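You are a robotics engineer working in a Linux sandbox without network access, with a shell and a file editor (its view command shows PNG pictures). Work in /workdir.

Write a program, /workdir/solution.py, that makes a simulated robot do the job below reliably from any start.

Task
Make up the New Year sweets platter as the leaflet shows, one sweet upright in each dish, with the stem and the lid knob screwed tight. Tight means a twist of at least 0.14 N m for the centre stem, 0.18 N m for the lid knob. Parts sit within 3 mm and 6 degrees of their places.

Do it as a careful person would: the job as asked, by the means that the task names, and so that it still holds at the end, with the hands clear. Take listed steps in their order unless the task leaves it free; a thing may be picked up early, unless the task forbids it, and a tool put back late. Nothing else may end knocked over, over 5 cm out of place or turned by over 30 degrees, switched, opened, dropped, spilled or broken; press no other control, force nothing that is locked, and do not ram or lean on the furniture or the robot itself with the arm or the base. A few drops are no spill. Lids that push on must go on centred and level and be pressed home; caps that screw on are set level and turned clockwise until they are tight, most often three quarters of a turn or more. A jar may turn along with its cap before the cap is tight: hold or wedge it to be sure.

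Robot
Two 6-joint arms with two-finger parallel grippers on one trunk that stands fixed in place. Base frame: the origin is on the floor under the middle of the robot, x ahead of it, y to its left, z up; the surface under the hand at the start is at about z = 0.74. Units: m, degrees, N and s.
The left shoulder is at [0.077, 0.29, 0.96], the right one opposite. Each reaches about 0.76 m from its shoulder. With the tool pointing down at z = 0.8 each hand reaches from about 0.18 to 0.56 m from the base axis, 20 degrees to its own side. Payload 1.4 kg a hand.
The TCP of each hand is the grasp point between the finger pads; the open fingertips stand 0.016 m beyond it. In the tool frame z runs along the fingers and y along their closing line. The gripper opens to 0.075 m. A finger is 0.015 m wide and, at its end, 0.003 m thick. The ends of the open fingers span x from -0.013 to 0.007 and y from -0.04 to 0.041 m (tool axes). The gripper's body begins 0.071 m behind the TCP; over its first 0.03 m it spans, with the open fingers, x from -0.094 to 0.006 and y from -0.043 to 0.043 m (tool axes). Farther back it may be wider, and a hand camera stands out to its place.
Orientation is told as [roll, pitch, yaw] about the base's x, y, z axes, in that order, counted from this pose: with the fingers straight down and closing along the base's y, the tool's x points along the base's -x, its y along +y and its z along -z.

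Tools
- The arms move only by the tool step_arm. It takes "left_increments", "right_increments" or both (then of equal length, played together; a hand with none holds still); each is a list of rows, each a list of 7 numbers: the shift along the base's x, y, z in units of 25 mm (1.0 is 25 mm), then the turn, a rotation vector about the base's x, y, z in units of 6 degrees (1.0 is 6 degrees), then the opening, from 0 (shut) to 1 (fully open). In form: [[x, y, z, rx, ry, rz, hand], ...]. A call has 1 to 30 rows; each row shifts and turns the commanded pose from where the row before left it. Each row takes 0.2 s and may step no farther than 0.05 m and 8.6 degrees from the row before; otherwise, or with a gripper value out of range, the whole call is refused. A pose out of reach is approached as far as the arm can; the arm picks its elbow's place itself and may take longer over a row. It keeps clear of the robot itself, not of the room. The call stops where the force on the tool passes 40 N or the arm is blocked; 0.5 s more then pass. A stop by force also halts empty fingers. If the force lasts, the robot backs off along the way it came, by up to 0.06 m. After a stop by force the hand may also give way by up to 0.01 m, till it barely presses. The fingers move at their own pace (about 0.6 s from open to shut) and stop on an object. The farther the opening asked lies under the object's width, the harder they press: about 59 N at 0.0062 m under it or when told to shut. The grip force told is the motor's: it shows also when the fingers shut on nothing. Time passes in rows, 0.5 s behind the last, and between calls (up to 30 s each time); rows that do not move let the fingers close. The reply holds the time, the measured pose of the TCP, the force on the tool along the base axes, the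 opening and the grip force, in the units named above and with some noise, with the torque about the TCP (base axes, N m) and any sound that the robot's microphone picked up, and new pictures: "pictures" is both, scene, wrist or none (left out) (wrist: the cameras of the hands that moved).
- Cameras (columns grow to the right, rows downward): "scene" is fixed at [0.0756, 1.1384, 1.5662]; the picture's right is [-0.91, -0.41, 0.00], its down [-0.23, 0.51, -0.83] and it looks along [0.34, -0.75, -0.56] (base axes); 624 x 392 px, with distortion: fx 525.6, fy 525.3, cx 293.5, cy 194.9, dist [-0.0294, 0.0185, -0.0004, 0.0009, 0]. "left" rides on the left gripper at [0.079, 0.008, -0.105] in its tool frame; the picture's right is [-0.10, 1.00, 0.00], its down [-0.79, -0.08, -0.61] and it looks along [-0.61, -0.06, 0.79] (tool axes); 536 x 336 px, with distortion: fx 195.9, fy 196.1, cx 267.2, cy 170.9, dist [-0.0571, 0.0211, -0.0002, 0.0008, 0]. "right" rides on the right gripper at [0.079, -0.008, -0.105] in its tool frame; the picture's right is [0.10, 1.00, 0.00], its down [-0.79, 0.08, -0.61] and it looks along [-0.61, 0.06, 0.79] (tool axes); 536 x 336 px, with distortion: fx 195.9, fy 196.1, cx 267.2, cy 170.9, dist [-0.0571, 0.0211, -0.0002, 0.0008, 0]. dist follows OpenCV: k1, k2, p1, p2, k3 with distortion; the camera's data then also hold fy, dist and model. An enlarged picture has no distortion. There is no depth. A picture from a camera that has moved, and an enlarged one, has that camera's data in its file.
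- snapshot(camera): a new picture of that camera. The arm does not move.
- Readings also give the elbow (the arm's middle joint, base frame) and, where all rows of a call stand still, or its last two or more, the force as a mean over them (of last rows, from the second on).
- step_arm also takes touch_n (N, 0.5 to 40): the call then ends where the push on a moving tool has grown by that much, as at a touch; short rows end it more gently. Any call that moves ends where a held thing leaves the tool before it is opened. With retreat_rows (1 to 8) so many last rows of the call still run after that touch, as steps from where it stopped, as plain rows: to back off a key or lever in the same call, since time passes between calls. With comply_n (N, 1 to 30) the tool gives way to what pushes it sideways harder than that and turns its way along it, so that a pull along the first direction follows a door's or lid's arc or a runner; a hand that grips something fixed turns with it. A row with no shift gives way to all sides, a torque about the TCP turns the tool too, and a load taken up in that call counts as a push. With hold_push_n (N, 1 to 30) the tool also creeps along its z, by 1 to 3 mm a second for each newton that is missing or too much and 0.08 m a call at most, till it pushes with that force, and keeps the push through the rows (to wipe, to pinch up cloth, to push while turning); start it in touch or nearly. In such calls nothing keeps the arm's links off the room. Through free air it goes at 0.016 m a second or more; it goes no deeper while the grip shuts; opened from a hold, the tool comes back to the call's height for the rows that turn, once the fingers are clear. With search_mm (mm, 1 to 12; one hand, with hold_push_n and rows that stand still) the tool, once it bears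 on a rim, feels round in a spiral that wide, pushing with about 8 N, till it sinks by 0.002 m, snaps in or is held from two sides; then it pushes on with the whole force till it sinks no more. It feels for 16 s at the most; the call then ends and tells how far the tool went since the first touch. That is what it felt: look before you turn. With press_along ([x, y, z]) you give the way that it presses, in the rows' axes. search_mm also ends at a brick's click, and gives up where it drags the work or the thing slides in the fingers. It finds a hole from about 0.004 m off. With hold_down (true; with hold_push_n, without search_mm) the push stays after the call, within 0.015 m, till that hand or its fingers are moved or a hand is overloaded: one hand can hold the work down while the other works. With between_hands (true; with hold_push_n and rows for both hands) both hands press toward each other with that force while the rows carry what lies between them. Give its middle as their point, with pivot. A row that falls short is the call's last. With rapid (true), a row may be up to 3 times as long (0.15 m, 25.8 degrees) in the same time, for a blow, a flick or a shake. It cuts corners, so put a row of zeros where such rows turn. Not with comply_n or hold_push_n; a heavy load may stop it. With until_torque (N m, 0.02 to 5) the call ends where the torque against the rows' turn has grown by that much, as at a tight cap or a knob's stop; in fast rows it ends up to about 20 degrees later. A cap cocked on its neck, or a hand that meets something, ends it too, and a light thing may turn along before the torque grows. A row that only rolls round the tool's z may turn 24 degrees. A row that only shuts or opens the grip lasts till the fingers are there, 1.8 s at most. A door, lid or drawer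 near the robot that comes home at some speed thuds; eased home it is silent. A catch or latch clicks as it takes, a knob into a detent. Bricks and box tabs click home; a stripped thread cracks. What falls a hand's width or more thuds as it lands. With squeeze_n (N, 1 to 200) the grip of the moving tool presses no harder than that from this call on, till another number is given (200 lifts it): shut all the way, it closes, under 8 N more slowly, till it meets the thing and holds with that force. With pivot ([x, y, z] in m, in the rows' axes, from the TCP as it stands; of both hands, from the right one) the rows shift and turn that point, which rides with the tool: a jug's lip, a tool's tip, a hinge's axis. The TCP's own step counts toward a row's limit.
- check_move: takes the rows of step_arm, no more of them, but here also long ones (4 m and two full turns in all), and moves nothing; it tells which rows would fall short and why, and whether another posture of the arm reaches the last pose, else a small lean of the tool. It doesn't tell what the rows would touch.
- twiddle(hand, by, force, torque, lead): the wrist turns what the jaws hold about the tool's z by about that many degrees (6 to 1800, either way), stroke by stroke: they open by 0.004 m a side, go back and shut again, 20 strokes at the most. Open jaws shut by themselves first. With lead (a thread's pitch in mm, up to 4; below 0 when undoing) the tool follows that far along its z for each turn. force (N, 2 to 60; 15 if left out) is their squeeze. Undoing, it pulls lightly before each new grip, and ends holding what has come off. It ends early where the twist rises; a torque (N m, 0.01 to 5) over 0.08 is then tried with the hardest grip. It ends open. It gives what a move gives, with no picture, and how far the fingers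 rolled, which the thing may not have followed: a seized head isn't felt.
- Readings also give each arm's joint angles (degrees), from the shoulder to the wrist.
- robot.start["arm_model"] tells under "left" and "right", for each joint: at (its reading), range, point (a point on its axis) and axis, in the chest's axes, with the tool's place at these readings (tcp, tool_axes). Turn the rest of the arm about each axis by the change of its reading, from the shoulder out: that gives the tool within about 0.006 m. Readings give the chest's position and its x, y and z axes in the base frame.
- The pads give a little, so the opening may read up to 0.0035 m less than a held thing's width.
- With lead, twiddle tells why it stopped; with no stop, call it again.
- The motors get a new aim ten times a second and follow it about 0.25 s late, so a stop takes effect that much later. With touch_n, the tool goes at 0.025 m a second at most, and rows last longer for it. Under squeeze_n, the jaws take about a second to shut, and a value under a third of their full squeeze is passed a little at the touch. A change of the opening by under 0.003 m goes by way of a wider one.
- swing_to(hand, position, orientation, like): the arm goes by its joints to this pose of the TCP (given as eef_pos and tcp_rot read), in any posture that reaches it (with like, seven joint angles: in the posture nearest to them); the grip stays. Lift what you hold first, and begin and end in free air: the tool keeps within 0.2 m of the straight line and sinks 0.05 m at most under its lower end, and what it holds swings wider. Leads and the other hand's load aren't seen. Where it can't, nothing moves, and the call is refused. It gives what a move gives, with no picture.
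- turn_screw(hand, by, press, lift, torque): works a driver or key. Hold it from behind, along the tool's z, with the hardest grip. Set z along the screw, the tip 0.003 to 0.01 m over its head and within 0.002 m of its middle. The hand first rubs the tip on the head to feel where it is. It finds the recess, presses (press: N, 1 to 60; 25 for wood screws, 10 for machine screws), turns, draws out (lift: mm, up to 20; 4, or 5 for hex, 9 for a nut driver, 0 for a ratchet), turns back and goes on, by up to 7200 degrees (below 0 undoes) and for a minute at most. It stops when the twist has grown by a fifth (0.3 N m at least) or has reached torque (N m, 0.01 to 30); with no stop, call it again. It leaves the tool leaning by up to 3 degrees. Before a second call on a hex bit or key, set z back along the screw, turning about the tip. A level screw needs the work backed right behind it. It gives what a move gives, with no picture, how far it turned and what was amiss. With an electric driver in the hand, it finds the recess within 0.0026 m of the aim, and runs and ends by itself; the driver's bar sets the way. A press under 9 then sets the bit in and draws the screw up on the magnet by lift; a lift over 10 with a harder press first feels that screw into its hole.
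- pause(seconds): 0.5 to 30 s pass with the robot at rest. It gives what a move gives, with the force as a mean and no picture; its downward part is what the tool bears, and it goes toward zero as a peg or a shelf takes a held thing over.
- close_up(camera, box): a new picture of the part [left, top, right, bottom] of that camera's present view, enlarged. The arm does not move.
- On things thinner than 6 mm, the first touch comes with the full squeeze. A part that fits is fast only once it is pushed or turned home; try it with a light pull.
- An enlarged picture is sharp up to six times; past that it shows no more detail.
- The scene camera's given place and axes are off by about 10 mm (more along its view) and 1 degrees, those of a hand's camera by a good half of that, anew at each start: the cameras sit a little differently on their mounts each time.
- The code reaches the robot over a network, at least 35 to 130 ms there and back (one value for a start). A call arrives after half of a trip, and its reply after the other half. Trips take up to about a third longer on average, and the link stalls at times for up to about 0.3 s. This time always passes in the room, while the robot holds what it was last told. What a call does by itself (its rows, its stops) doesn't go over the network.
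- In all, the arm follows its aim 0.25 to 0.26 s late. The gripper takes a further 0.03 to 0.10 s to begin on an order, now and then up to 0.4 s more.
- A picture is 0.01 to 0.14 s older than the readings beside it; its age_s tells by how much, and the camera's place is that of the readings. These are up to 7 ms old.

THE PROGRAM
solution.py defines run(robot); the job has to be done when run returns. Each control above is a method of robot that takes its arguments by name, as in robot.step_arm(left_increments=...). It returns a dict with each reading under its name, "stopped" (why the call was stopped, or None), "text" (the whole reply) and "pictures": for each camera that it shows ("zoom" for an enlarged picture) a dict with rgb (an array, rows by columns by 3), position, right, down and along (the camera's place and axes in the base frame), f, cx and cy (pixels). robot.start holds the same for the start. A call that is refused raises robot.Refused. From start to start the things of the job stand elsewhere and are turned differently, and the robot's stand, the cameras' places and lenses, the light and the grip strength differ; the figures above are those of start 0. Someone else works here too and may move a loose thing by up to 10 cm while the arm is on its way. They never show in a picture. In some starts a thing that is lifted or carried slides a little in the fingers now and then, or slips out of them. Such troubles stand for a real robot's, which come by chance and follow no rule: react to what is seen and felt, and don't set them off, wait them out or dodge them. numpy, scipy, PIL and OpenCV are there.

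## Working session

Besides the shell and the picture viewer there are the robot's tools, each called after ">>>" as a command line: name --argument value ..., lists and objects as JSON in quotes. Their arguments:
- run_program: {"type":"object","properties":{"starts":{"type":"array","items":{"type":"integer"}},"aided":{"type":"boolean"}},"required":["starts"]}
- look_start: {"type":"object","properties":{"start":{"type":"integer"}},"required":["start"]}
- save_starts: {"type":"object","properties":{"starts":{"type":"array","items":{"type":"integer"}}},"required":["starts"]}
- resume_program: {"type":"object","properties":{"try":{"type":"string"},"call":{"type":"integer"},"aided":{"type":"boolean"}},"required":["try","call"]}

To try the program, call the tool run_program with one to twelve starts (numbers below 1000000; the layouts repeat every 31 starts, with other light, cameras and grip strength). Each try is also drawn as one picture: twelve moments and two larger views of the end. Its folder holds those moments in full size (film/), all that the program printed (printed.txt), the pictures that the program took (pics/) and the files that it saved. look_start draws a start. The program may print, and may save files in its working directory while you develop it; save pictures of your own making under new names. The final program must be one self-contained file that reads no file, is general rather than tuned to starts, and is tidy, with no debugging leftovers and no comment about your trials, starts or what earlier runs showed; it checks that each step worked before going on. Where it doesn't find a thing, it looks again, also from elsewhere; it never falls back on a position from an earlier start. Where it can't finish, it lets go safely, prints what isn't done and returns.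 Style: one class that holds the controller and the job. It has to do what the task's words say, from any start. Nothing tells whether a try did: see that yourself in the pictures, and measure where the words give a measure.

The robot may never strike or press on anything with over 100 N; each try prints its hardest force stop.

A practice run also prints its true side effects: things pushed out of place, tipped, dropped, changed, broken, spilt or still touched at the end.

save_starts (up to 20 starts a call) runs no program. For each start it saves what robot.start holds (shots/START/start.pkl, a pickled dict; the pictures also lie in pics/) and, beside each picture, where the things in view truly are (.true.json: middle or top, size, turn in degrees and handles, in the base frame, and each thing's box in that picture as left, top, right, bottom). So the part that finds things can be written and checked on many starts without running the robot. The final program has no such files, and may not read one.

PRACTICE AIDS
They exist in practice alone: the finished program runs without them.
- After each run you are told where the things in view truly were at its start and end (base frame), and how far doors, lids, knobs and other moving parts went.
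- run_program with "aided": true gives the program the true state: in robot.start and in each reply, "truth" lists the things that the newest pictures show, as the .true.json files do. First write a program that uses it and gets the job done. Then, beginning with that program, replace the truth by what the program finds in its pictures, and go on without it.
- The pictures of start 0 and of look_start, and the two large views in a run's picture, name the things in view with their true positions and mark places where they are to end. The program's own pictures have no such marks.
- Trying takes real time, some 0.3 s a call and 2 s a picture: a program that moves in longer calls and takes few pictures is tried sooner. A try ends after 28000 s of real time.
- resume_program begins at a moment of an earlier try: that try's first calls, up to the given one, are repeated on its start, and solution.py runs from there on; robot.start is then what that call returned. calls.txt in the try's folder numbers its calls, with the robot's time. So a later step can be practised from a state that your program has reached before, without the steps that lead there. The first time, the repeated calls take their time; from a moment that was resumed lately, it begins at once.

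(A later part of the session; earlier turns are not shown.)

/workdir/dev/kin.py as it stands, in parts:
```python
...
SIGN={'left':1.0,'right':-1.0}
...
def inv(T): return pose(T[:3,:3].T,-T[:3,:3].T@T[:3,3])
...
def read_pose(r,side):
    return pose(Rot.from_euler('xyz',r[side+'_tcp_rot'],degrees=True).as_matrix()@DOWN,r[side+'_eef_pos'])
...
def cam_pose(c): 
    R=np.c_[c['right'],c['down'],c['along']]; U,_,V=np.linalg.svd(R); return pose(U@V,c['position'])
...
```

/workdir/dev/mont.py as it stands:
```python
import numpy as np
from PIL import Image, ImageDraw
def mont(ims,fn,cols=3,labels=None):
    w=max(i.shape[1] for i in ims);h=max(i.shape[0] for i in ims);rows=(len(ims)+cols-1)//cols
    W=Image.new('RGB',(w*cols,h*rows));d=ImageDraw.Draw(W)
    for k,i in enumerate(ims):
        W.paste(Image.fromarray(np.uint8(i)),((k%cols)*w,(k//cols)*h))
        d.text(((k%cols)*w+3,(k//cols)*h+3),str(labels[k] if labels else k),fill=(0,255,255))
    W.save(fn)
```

View /workdir/tmp/a.png

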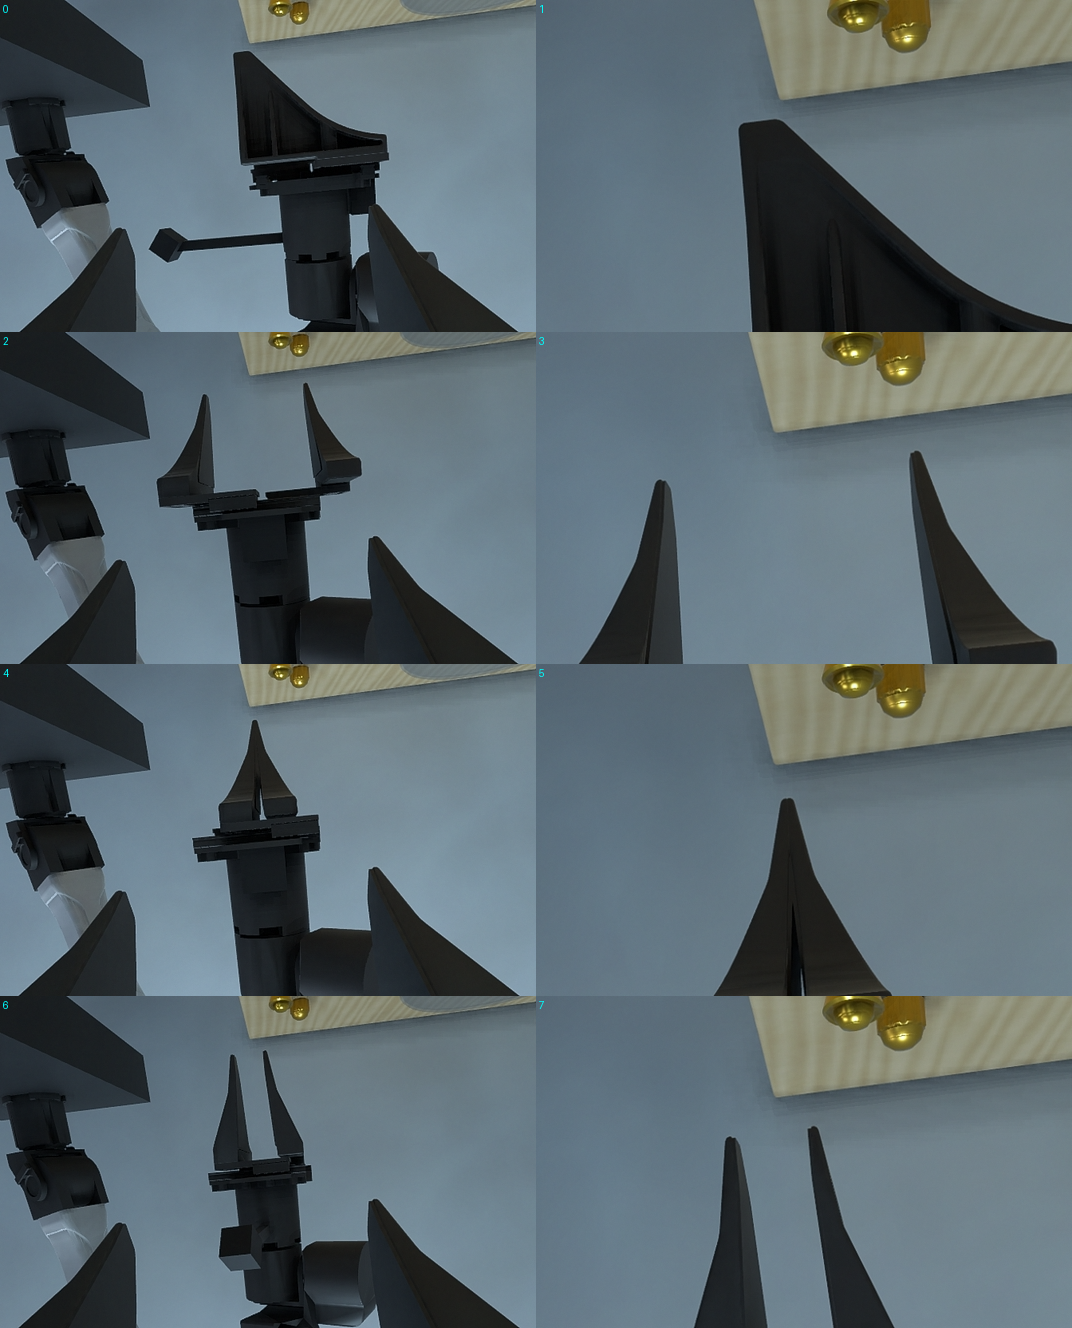

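View /workdir/tmp/b.png

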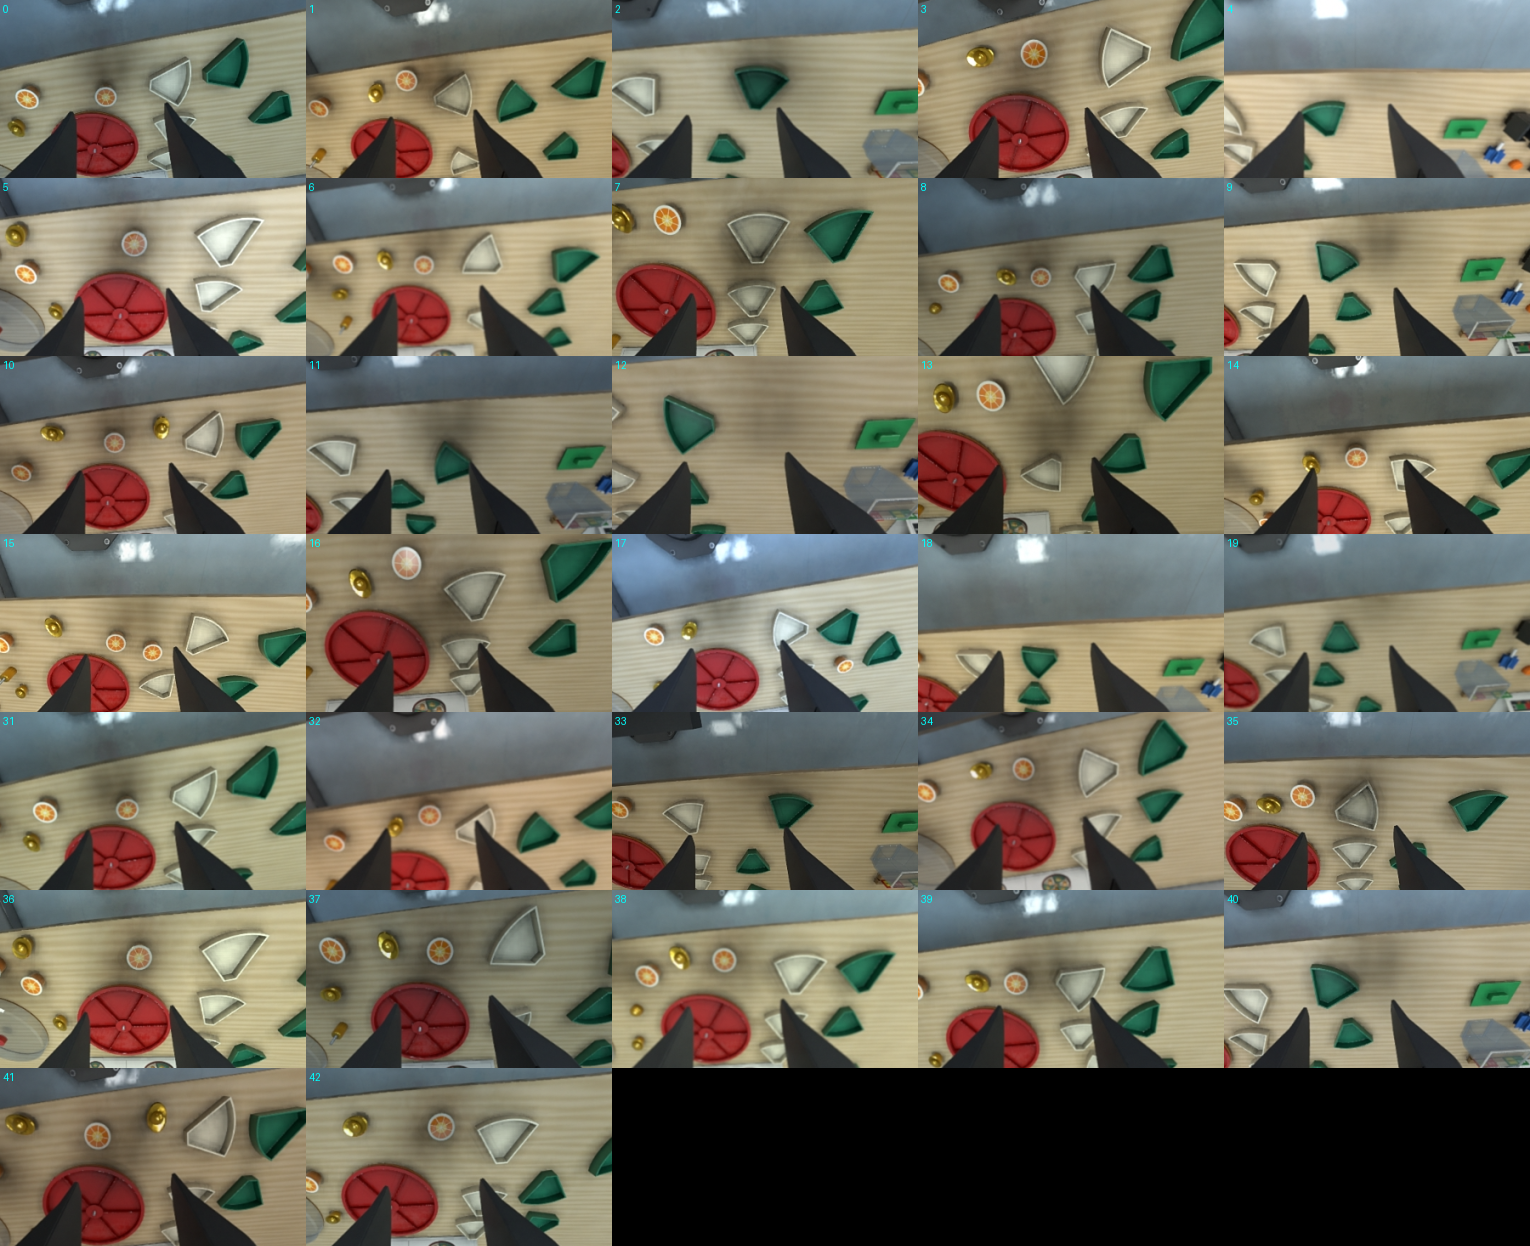

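```bash
cd /workdir && cat > tmp/u2.py <<'EOF'
import sys;sys.path.insert(0,'dev')
from vis0 import *
from mont import *
L=pickle.load(open('runs/009_start0/log.pkl','rb'))
Z=[e for e in L if e['tag']=='sidez']
def back(i,px,axis,val):
    e=Z[i];c=e['r']['pictures']['zoom'];Tc=inv(read_pose(e['last'],'right'))@cam_pose(c)
    px=np.array(px,float);d=np.c_[(px-[c['cx'],c['cy']])/c['f'],np.ones(len(px))]@Tc[:3,:3].T
    return Tc[:3,3]+d*((val-Tc[axis,3])/d[:,axis])[:,None]
def outline(i,axis,val,seed):
    c=Z[i]['r']['pictures']['zoom'];m=(c['rgb'].mean(2)<62).astype(np.uint8)
    n,lab=cv2.connectedComponents(m);m=(lab==lab[seed[1],seed[0]]).astype(np.uint8)
    C=max(cv2.findContours(m,cv2.RETR_EXTERNAL,cv2.CHAIN_APPROX_NONE)[0],key=len)
    P=cv2.approxPolyDP(C,1.2,True)[:,0];return back(i,P,axis,val)
print('finger side');print((outline(1,1,0.039,(260,220))[:,[0,2]]*1e3).round(1).tolist())
print('whole side');print((outline(0,1,0.0,(310,220))[:,[0,2]]*1e3).round(0).tolist())
print('front shut');print((outline(5,0,-0.009,(250,200))[:,[1,2]]*1e3).round(1).tolist())
print('front open');print((outline(2,0,-0.044,(260,220))[:,[1,2]]*1e3).round(0).tolist())
print(inv(read_pose(Z[0]['last'],'right'))@cam_pose(L[0]['r']['pictures']['right'])*0+inv(read_pose(L[0]['r'],'right'))@cam_pose(L[0]['r']['pictures']['right']))
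EOF
python3 tmp/u2.py
```

```text
finger side
[[14.0, -3.4], [14.7, -7.2], [15.1, -29.5], [17.1, -58.4], [-75.3, -67.9], [-75.4, -65.9], [-69.4, -64.2], [-58.4, -59.5], [-52.3, -56.1], [-42.6, -49.3], [-38.3, -45.6], [-23.0, -30.3], [1.9, -4.0], [4.3, -2.9], [13.1, -3.0]]
whole side
[[18.0, 3.0], [21.0, -80.0], [-41.0, -80.0], [-42.0, -82.0], [-40.0, -83.0], [6.0, -82.0], [10.0, -83.0], [11.0, -86.0], [13.0, -87.0], [12.0, -90.0], [13.0, -97.0], [10.0, -99.0], [16.0, -100.0], [16.0, -102.0], [8.0, -102.0], [7.0, -108.0], [-8.0, -110.0], [-9.0, -141.0], [-7.0, -143.0], [76.0, -142.0], [90.0, -129.0], [94.0, -129.0], [100.0, -130.0], [112.0, -146.0], [98.0, -158.0], [89.0, -157.0], [82.0, -150.0], [-7.0, -151.0], [-10.0, -160.0], [-8.0, -169.0], [-8.0, -218.0], [-15.0, -224.0], [-27.0, -228.0], [-21.0, -234.0], [-15.0, -237.0], [-213.0, -254.0], [-141.0, -188.0], [-140.0, -180.0], [-138.0, -173.0], [-124.0, -172.0], [-92.0, -127.0], [-89.0, -125.0], [-89.0, -104.0], [-92.0, -103.0], [-92.0, -100.0], [-90.0, -100.0], [-89.0, -98.0], [-93.0, -97.0], [-93.0, -91.0], [-94.0, -89.0], [-101.0, -89.0], [-99.0, -70.0], [-70.0, -62.0], [-53.0, -53.0], [-36.0, -39.0], [4.0, 3.0], [9.0, 5.0]]
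front shut
[[7.8, -7.1], [8.9, -8.7], [14.0, -27.3], [15.7, -31.1], [28.1, -51.5], [35.6, -60.9], [8.3, -63.7], [7.6, -57.2], [7.1, -63.8], [-19.8, -66.6], [-16.7, -63.0], [-13.1, -57.2], [-0.0, -31.3], [1.6, -26.3], [4.9, -8.0], [5.7, -7.1]]
front open
[[42.0, -14.0], [51.0, -34.0], [61.0, -47.0], [72.0, -60.0], [79.0, -65.0], [83.0, -66.0], [84.0, -85.0], [76.0, -85.0], [75.0, -87.0], [68.0, -87.0], [75.0, -87.0], [74.0, -85.0], [67.0, -85.0], [61.0, -87.0], [60.0, -94.0], [57.0, -95.0], [60.0, -96.0], [60.0, -99.0], [59.0, -99.0], [58.0, -102.0], [59.0, -105.0], [38.0, -105.0], [37.0, -107.0], [38.0, -216.0], [-10.0, -220.0], [-11.0, -219.0], [-21.0, -221.0], [-183.0, -237.0], [-109.0, -170.0], [-74.0, -123.0], [-68.0, -125.0], [-67.0, -151.0], [-68.0, -167.0], [-67.0, -172.0], [-29.0, -166.0], [-21.0, -169.0], [-20.0, -164.0], [-20.0, -107.0], [-31.0, -105.0], [-34.0, -89.0], [-40.0, -88.0], [-49.0, -89.0], [-55.0, -88.0], [-56.0, -81.0], [-64.0, -78.0], [-64.0, -77.0], [-63.0, -67.0], [-58.0, -64.0], [-45.0, -48.0], [-37.0, -35.0], [-30.0, -14.0], [-29.0, -14.0], [-27.0, -14.0], [-27.0, -27.0], [-31.0, -83.0], [5.0, -83.0], [6.0, -84.0], [4.0, -87.0], [6.0, -89.0], [12.0, -88.0], [11.0, -82.0], [13.0, -80.0], [44.0, -80.0], [39.0, -17.0], [40.0, -14.0]]
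[[ 0.0988 -0.7878 -0.608   0.0792]
 [ 0.9951  0.0789  0.0595 -0.0073]
 [ 0.0011 -0.6109  0.7917 -0.1046]
 [ 0.      0.      0.      1.    ]]
```

```bash
cd /workdir
python3 - <<'EOF'
import pickle
L=pickle.load(open('runs/009_start3/log.pkl','rb'))
e=[e for e in L if e['tag']=='view'][3]
print(len(e['r']['truth']));[print(t) for t in e['r']['truth'][:4]]
print(e['r']['text'][:1500])
EOF
ls runs/009_start3/pics | head
```

```text
16
{'name': 'round platter', 'centre': [0.447, -0.031, 0.752], 'size': [0.238, 0.238, 0.024], 'yaw': -91.0, 'tilt': 0, 'foot_top_z': [0.74, 0.764]}
{'name': 'cream petal dish', 'centre': [0.302, 0.204, 0.752], 'size': [0.104, 0.084, 0.024], 'yaw': 179.0, 'tilt': 0, 'foot_top_z': [0.74, 0.764]}
{'name': 'jelly cup', 'centre': [0.261, 0.049, 0.756], 'size': [0.044, 0.044, 0.032], 'yaw': -29.0, 'tilt': 0, 'foot_top_z': [0.74, 0.772]}
{'name': 'green petal dish', 'centre': [0.285, 0.341, 0.752], 'size': [0.104, 0.084, 0.024], 'yaw': 166.0, 'tilt': 0, 'foot_top_z': [0.74, 0.764]}
time: 13.8
left_eef_pos: [0.4093, 0.2312, 1.0081]
left_tcp_rot: [14.3, 15.3, -70.2]
left_ft_force: [-4.8, 3.3, -2.7]
left_mean force: [-5.23, 2.68, -2.55]
left_ft_torque: [-0.06, -0.04, 0.01]
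left_grip_width: 0.0749
left_grip_force: 0.0
left_joint angles: [25.6, 23.7, 0.0, 74.6, 82.2, 110.8, -46.4]
left_elbow: [0.1739, 0.2453, 1.2026]
right_eef_pos: [0.2851, -0.3572, 0.9091]
right_tcp_rot: [11.2, -0.9, -91.6]
right_ft_force: [3.5, -1.3, 1.9]
right_mean force: [3.41, -0.88, 0.96]
right_ft_torque: [-0.02, 0.09, 0.03]
right_grip_width: 0.075
right_grip_force: 0.1
right_joint angles: [-27.0, -13.2, 0.0, 133.4, 49.3, 86.0, 64.8]
right_elbow: [0.0229, -0.2801, 1.2177]
left joints allow a turn about the tool's z of: [70.0, -170.0]
right joints allow a turn about the tool's z of: [50.0, -200.0]
chest position: [0.0001, -0.0, 0.9601]
chest axes: [[1.0, 0.0, 0.0], [0.0, 1.0, 0.0], [0.0, 0.0, 1.0]]
000_left.json
000_left.png
000_right.json
000_right.png
000_scene.json
000_scene.png
001_left.json
001_left.png
001_right.json
001_right.png
```

```bash
cd /workdir && cat > tmp/u3.py <<'EOF'
import sys;sys.path.insert(0,'dev')
from vis0 import *
from mont import *
L=pickle.load(open('runs/005_start3/log.pkl','rb'))
Z=[(i,e) for i,e in enumerate(L) if 'zoom' in e['r'].get('pictures',{})]
print([(i,e['tag']) for i,e in Z])
sel=[(i,e) for i,e in Z if e['tag'][:-2] in('lid','ingot','knob','stem','jelly')]
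ims=[e['r']['pictures']['zoom']['rgb'][:,70:466] for i,e in sel]
ims+=[e['r']['pictures']['right']['rgb'][:332,70:466] for e in L if e['tag']=='lid' and 'right' in e['r'].get('pictures',{})][:2]
mont(ims,'tmp/a.png',4,[i for i,e in sel]+['p','p'])
EOF
python3 tmp/u3.py
```

```text
[(3, 'cream_z'), (5, 'cream_z'), (7, 'cream_z'), (9, 'cream_z'), (11, 'green_z'), (13, 'green_z'), (15, 'green_z'), (17, 'green_z'), (20, 'jelly_z'), (22, 'jelly_z'), (24, 'platter_z'), (26, 'platter_z'), (29, 'leaflet_z'), (31, 'leaflet_z'), (34, 'ingot_z'), (36, 'ingot_z'), (38, 'knob_z'), (40, 'knob_z'), (43, 'lid_z'), (45, 'lid_z'), (47, 'lid_z'), (49, 'stem_z'), (51, 'stem_z'), (54, 'fing_z'), (56, 'fing_z'), (58, 'fing_z'), (60, 'fing_z')]
```

View /workdir/tmp/a.png

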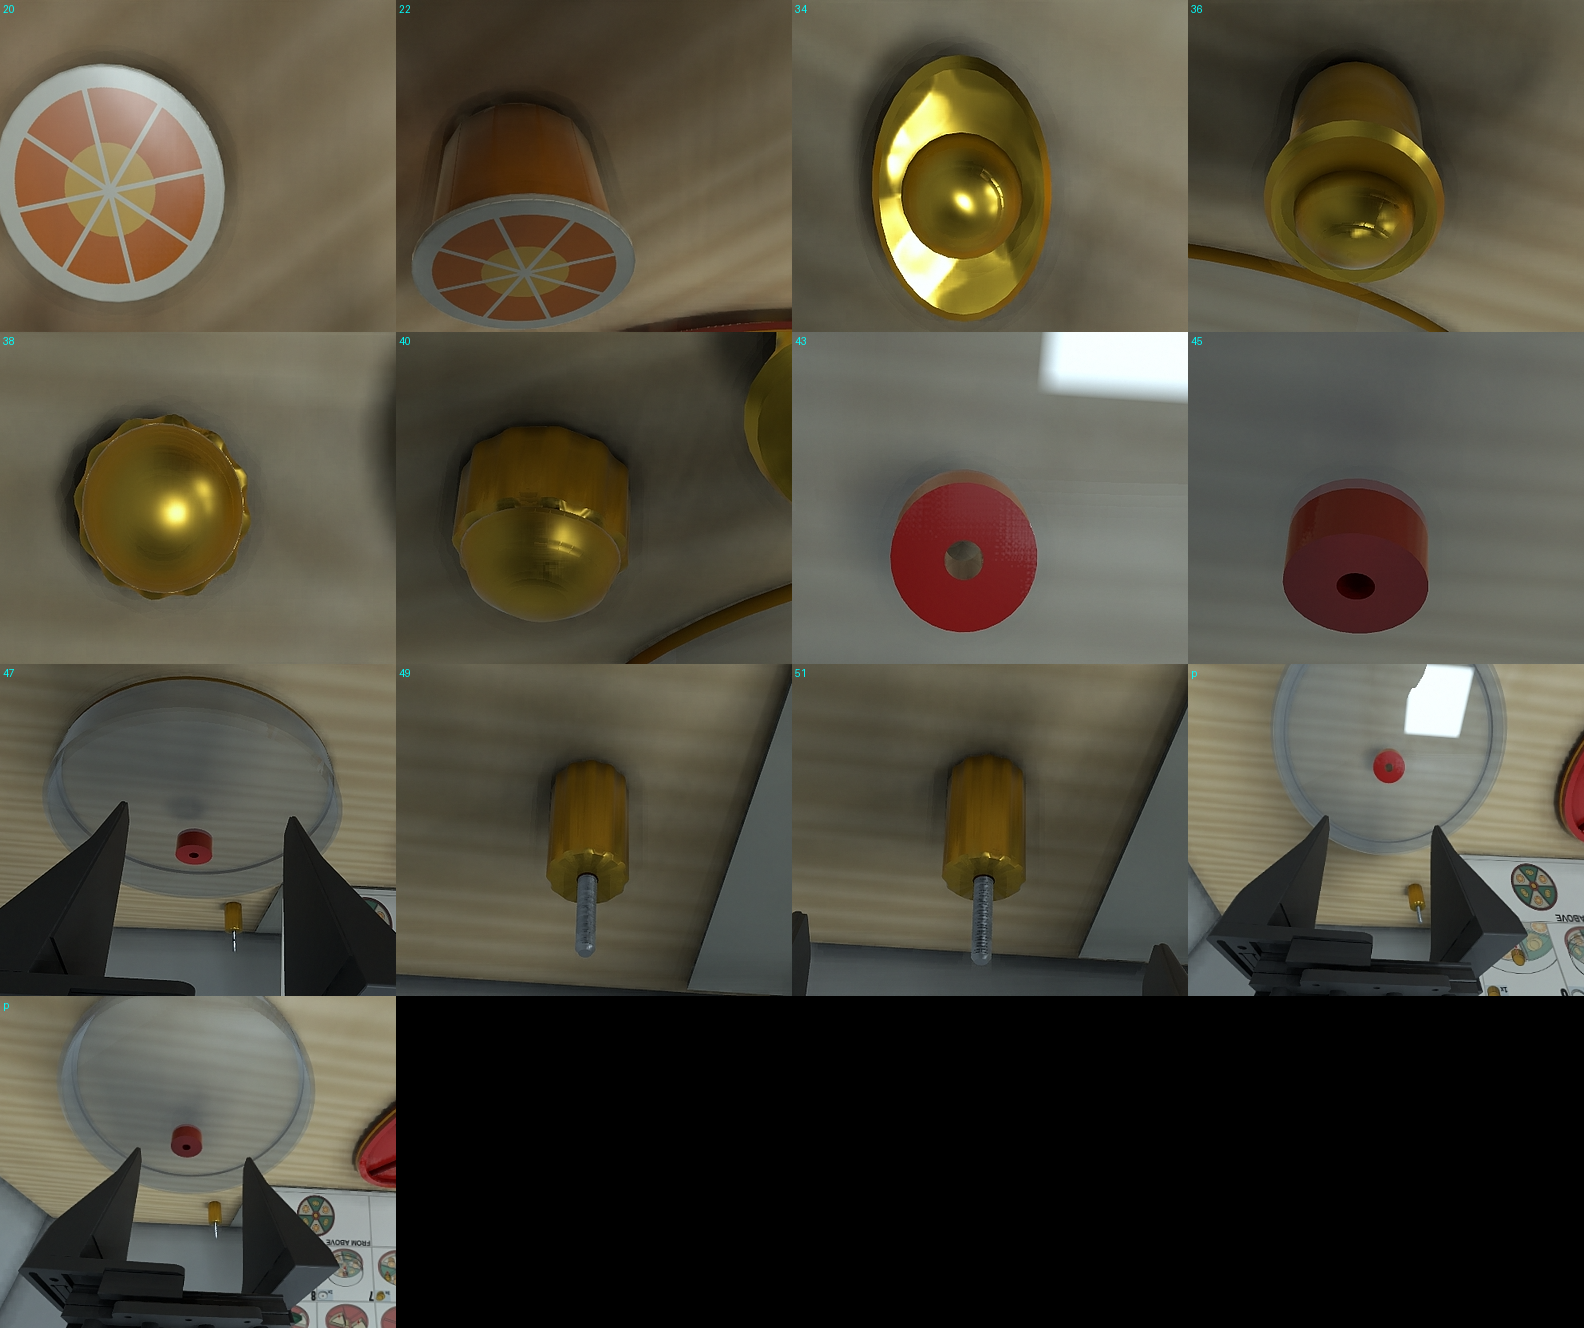

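```bash
cd /workdir && python3 - <<'EOF'
import sys;sys.path.insert(0,'dev')
from vis0 import *
from mont import *
L=pickle.load(open('runs/005_start3/log.pkl','rb'))
for i in (33,34,35,36):
    for k,c in L[i]['r']['pictures'].items(): print(i,k,{a:b for a,b in c.items() if a!='rgb'},L[i].get('box'))
for s in list(range(20))+list(range(31,43)):
    r=pickle.load(open(f'shots/{s}/start.pkl','rb'))
    o=[]
    for h in SIGN:
        c=r['pictures'][h];M=inv(read_pose(r,h))@cam_pose(c);o.append((M[:3,3]*1e3).round(1).tolist()+[c['f'],c['rgb'].shape[:2]])
    if s<8: print(s,o)
ims=[]
for s in (0,3,8,12):
    L=pickle.load(open(f'runs/009_start{s}/log.pkl','rb'))
    ims+=[e['r']['pictures']['zoom']['rgb'] for e in L if e['tag']=='fingz'][s%2::2]
mont(ims,'tmp/a.png',3)
EOF
```

```text
33 right {'position': array([ 0.262 , -0.3738,  0.9351]), 'right': array([-0.4119,  0.9107,  0.0313]), 'down': array([0.814 , 0.3524, 0.4616]), 'along': array([ 0.4093,  0.2156, -0.8866]), 'f': 195.9, 'cx': 267.2, 'cy': 170.9, 'fy': 196.1, 'dist': array([-0.0571,  0.0211, -0.0002,  0.0008,  0.    ]), 'model': 'radial', 'age_s': 0.037} None
34 zoom {'position': array([ 0.262 , -0.3738,  0.9351]), 'right': array([-0.412 ,  0.9107,  0.0312]), 'down': array([0.814 , 0.3525, 0.4616]), 'along': array([ 0.4094,  0.2156, -0.8866]), 'f': 922.2, 'cx': 293.3, 'cy': 439.4, 'age_s': 0.044} [np.float64(207.47771488706255), np.float64(79.44371362083541), np.float64(317.14999974011164), np.float64(148.2082362236972)]
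35 right {'position': array([ 0.1738, -0.4074,  0.8629]), 'right': array([-0.4113,  0.911 , -0.0286]), 'down': array([0.4416, 0.2266, 0.8682]), 'along': array([ 0.7974,  0.3445, -0.4955]), 'f': 195.9, 'cx': 267.2, 'cy': 170.9, 'fy': 196.1, 'dist': array([-0.0571,  0.0211, -0.0002,  0.0008,  0.    ]), 'model': 'radial', 'age_s': 0.044} None
36 zoom {'position': array([ 0.1752, -0.4078,  0.8625]), 'right': array([-0.415 ,  0.9092, -0.0315]), 'down': array([0.4337, 0.2281, 0.8718]), 'along': array([ 0.7998,  0.3481, -0.4891]), 'f': 868.4, 'cx': 278.2, 'cy': 322.2, 'age_s': 0.035} [np.float64(206.87854886666537), np.float64(99.46463540850476), np.float64(324.35019634180946), np.float64(173.11935837542012)]
0 [[79.7, 7.6, -104.8, 195.9, (336, 536)], [79.2, -7.3, -104.6, 195.9, (336, 536)]]
1 [[73.6, 7.5, -97.7, 195.9, (336, 536)], [79.4, -7.3, -104.6, 195.9, (336, 536)]]
2 [[79.0, 7.5, -104.7, 195.9, (336, 536)], [79.4, -8.4, -104.5, 195.9, (336, 536)]]
3 [[79.2, 7.6, -104.6, 195.9, (336, 536)], [79.3, -8.5, -104.4, 195.9, (336, 536)]]
4 [[79.0, 7.6, -104.6, 195.9, (336, 536)], [78.9, -8.2, -104.3, 195.9, (336, 536)]]
5 [[78.9, 7.7, -105.0, 195.9, (336, 536)], [78.7, -7.6, -104.4, 195.9, (336, 536)]]
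6 [[78.9, 7.6, -104.8, 195.9, (336, 536)], [78.5, -7.2, -104.6, 195.9, (336, 536)]]
7 [[79.3, 7.9, -104.6, 195.9, (336, 536)], [79.1, -8.5, -104.5, 195.9, (336, 536)]]
```

View /workdir/tmp/a.png

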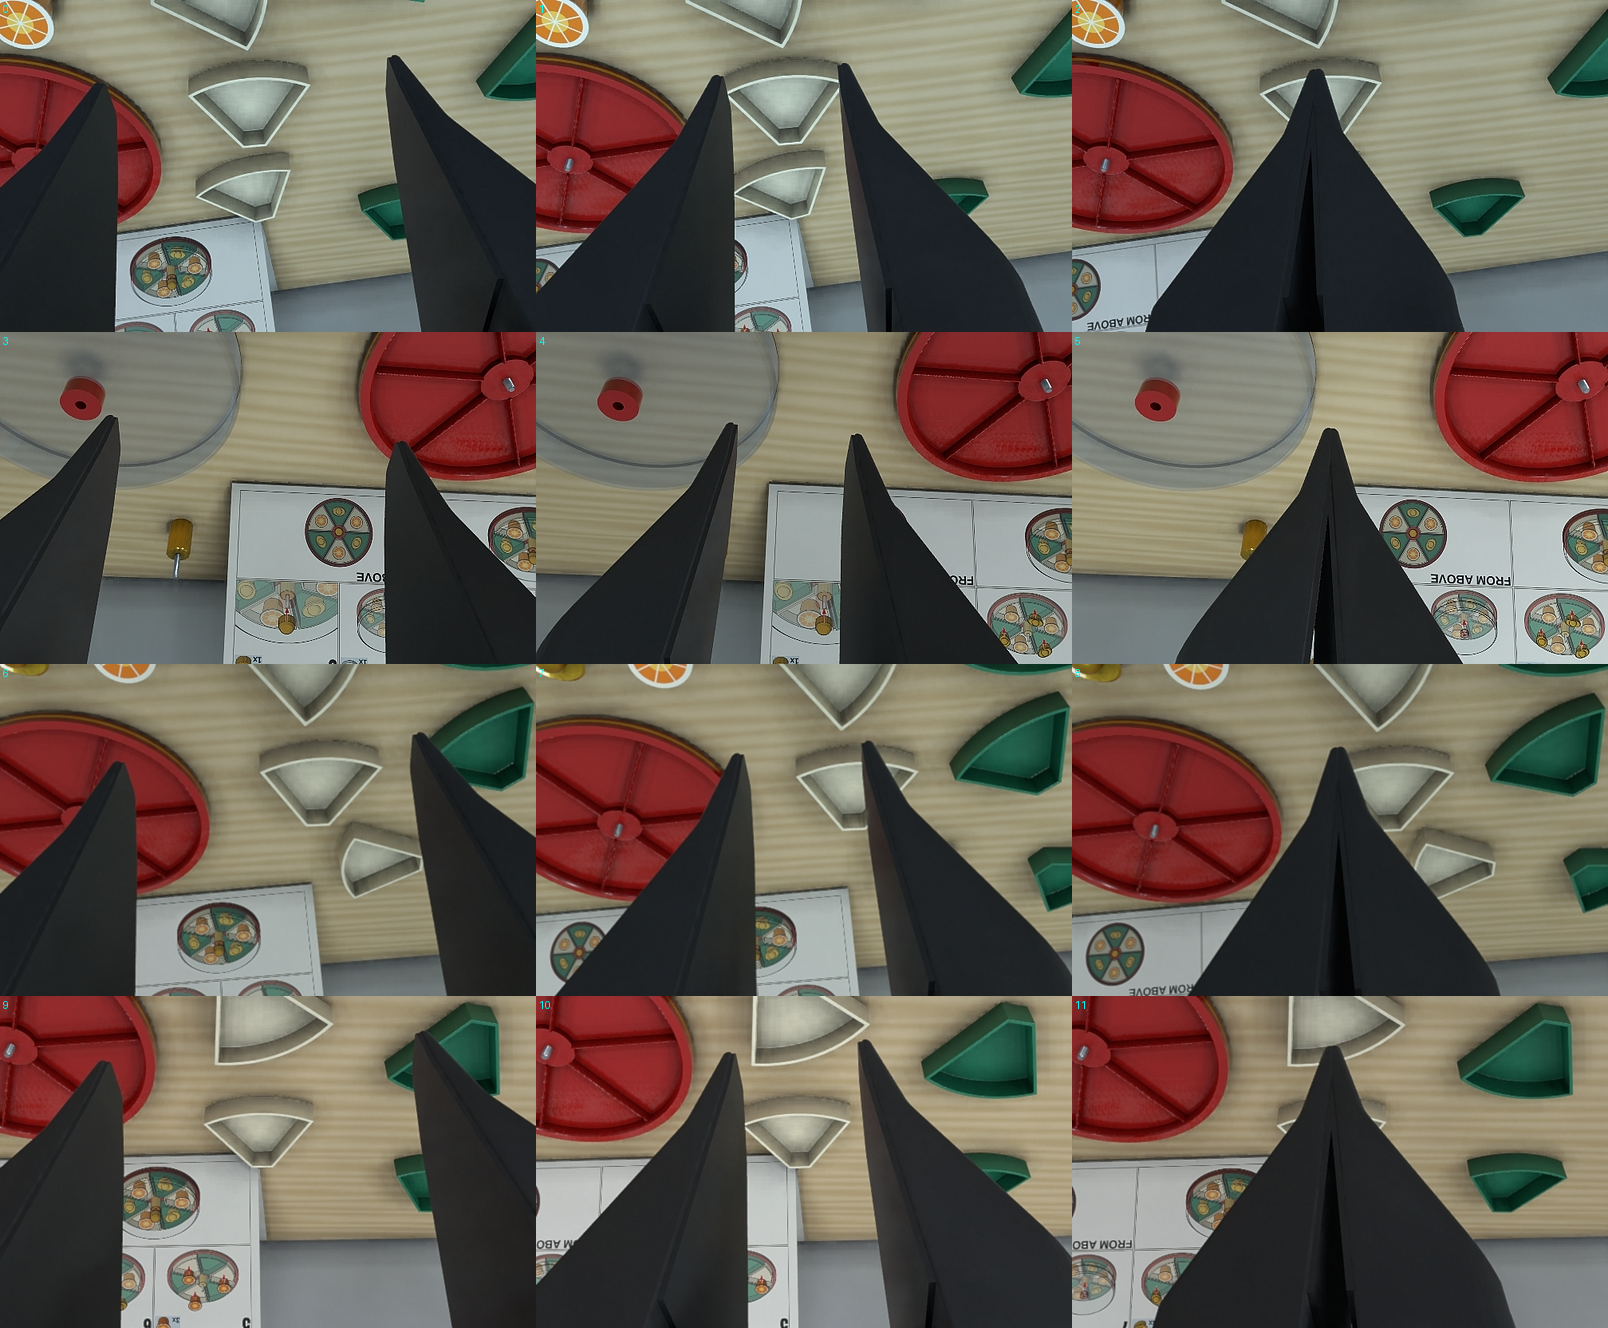

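```bash
cd /workdir && grep -l "def platter_edges\|def edges" tmp/*.py; cat tmp/t3.py | head -40; sed -n 1,30p tmp/t6.py
```

```text
import sys;sys.path.insert(0,'dev')
from vis0 import *
from mont import *
def darkmask(c):
    g=cv2.GaussianBlur(c['rgb'],(0,0),1).astype(int);m=((g.max(2)<75)&(g.max(2)-g.min(2)<22)).astype(np.uint8)
    m=cv2.morphologyEx(m,cv2.MORPH_OPEN,np.ones((3,3)));m=1-cv2.dilate(m,np.ones((7,7)));m[:2]=0;m[-2:]=0;m[:,:2]=0;m[:,-2:]=0;return m.astype(np.float32)
def coarse(c,F,Tc,T,mask):
    red=((F[...,1]>0.45)&(F[...,2]<0.2)).astype(np.float32);red=cv2.GaussianBlur(red*2-1,(0,0),2)*mask
    X=np.vstack([circle(r,0.012,80)[0] for r in (0.09,0.105,0.113,0.125,0.133,0.148)]);w=np.repeat([1,1,1,-1,-1,-1],80)
    best=None;rng=np.random.default_rng(0);Tb=Tc;sb=-1e9
    for k in (1,0.5,0.25,0.12):
      T1=Tb
      for i in range(250):
        Tt=moved(T1,k*rng.normal(size=6)*[.006,.006,.006,.05,.05,.05]);u=proj(c,Tt,app(T,X)).astype(np.float32)
        sc=(cv2.remap(red,u[None,:,0],u[None,:,1],cv2.INTER_LINEAR)[0]*w).sum()
        if sc>sb: sb,Tb=sc,Tt
    return Tc@inv(Tb)@T
if __name__=='__main__':
  D=[]
  for st in (0,3,5):
    L=pickle.load(open(f'runs/004_start{st}/log.pkl','rb'))
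    p=L[0]['r']['truth'][0];P=pose(rz(np.radians(p['yaw']+90)),[*p['centre'][:2],0.74]);ims=[]
    for i,e in enumerate(L):
        if e['tag'] not in('calleft','calright'): continue
        h=e['tag'][3:];c=e['r']['pictures'][h];F=features(c['rgb']);Tc=cam_pose(c);m=darkmask(c)
        T=coarse(c,F,Tc,P,m);T,o=fit(c,F,Tc,T,platter_edges,[.02]*3+[.1]*3,m,wins=(5,4,3,2,1.5,1,1))
        Tt=P@inv(T)@Tc
        D.append(dict(st=st,h=h,c=c,Tc=Tc,P=P,T=T,o=o,q=read_q(e['r'],h),cmd=e['cmd'][h],r=e['last'],zoom=L[i+1]['r']['pictures']['zoom']))
        if len(ims)<44 and i%8==2 or 0: ims.append(draw(c,Tc,app(T,o['E'][:,:3]),k=1))
        if st==0: print(st,h,round(o['q'],2),o['N'],np.round((Tt[:3,3]-Tc[:3,3])*1e3,1),np.round(np.degrees(logm(Tt[:3,:3]@Tc[:3,:3].T)),1))
    if st==0: mont(ims[:6],'tmp/a.png')
  pickle.dump(D,open('tmp/D.pkl','wb'))
import sys;sys.path.insert(0,'dev');sys.path.insert(0,'tmp')
from vis0 import *
from t3 import darkmask
D=pickle.load(open('tmp/D.pkl','rb'))
PL.update(zt=0.015,Ri=0.111,zg=0.015,zr=0.0134,wr=-0.0005,Rh=0.020,zh=0.0107)
def pe(eye):
    E=platter_edges(eye,PL);E[E[:,12]==1,9:12]=[1,-.2,-.2];return E
out=[]
for d in D:
    Tc=d['Tc'];R=[]
    for c in (d['c'],d['zoom']):
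        T,o=fit(c,features(c['rgb']),Tc,d['T'],pe,[.02]*3+[.1]*3,darkmask(c),wins=(4,3,2,1.5,1,1));R.append((T,o))
    out.append(dict(st=d['st'],h=d['h'],q=d['q'],Tc=Tc,P=d['P'],T=R[0][0],H=R[0][1]['H'],T2=R[1][0],H2=R[1][1]['H'],Q=R[0][1]['q'],cmd=d['cmd'],r=d['r']))
pickle.dump(out,open('tmp/D2.pkl','wb'))
E=np.array([np.r_[(o['T2'][:3,3]-o['T'][:3,3])*1e3,np.degrees(logm(o['T2'][:3,:3]@o['T'][:3,:3].T))] for o in out])
print(np.median(E,0),np.median(abs(E),0))
print(np.median([np.sqrt(np.diag(np.linalg.inv(o['H'])))*np.r_[[1e3]*3,[57]*3] for o in out],0))
```

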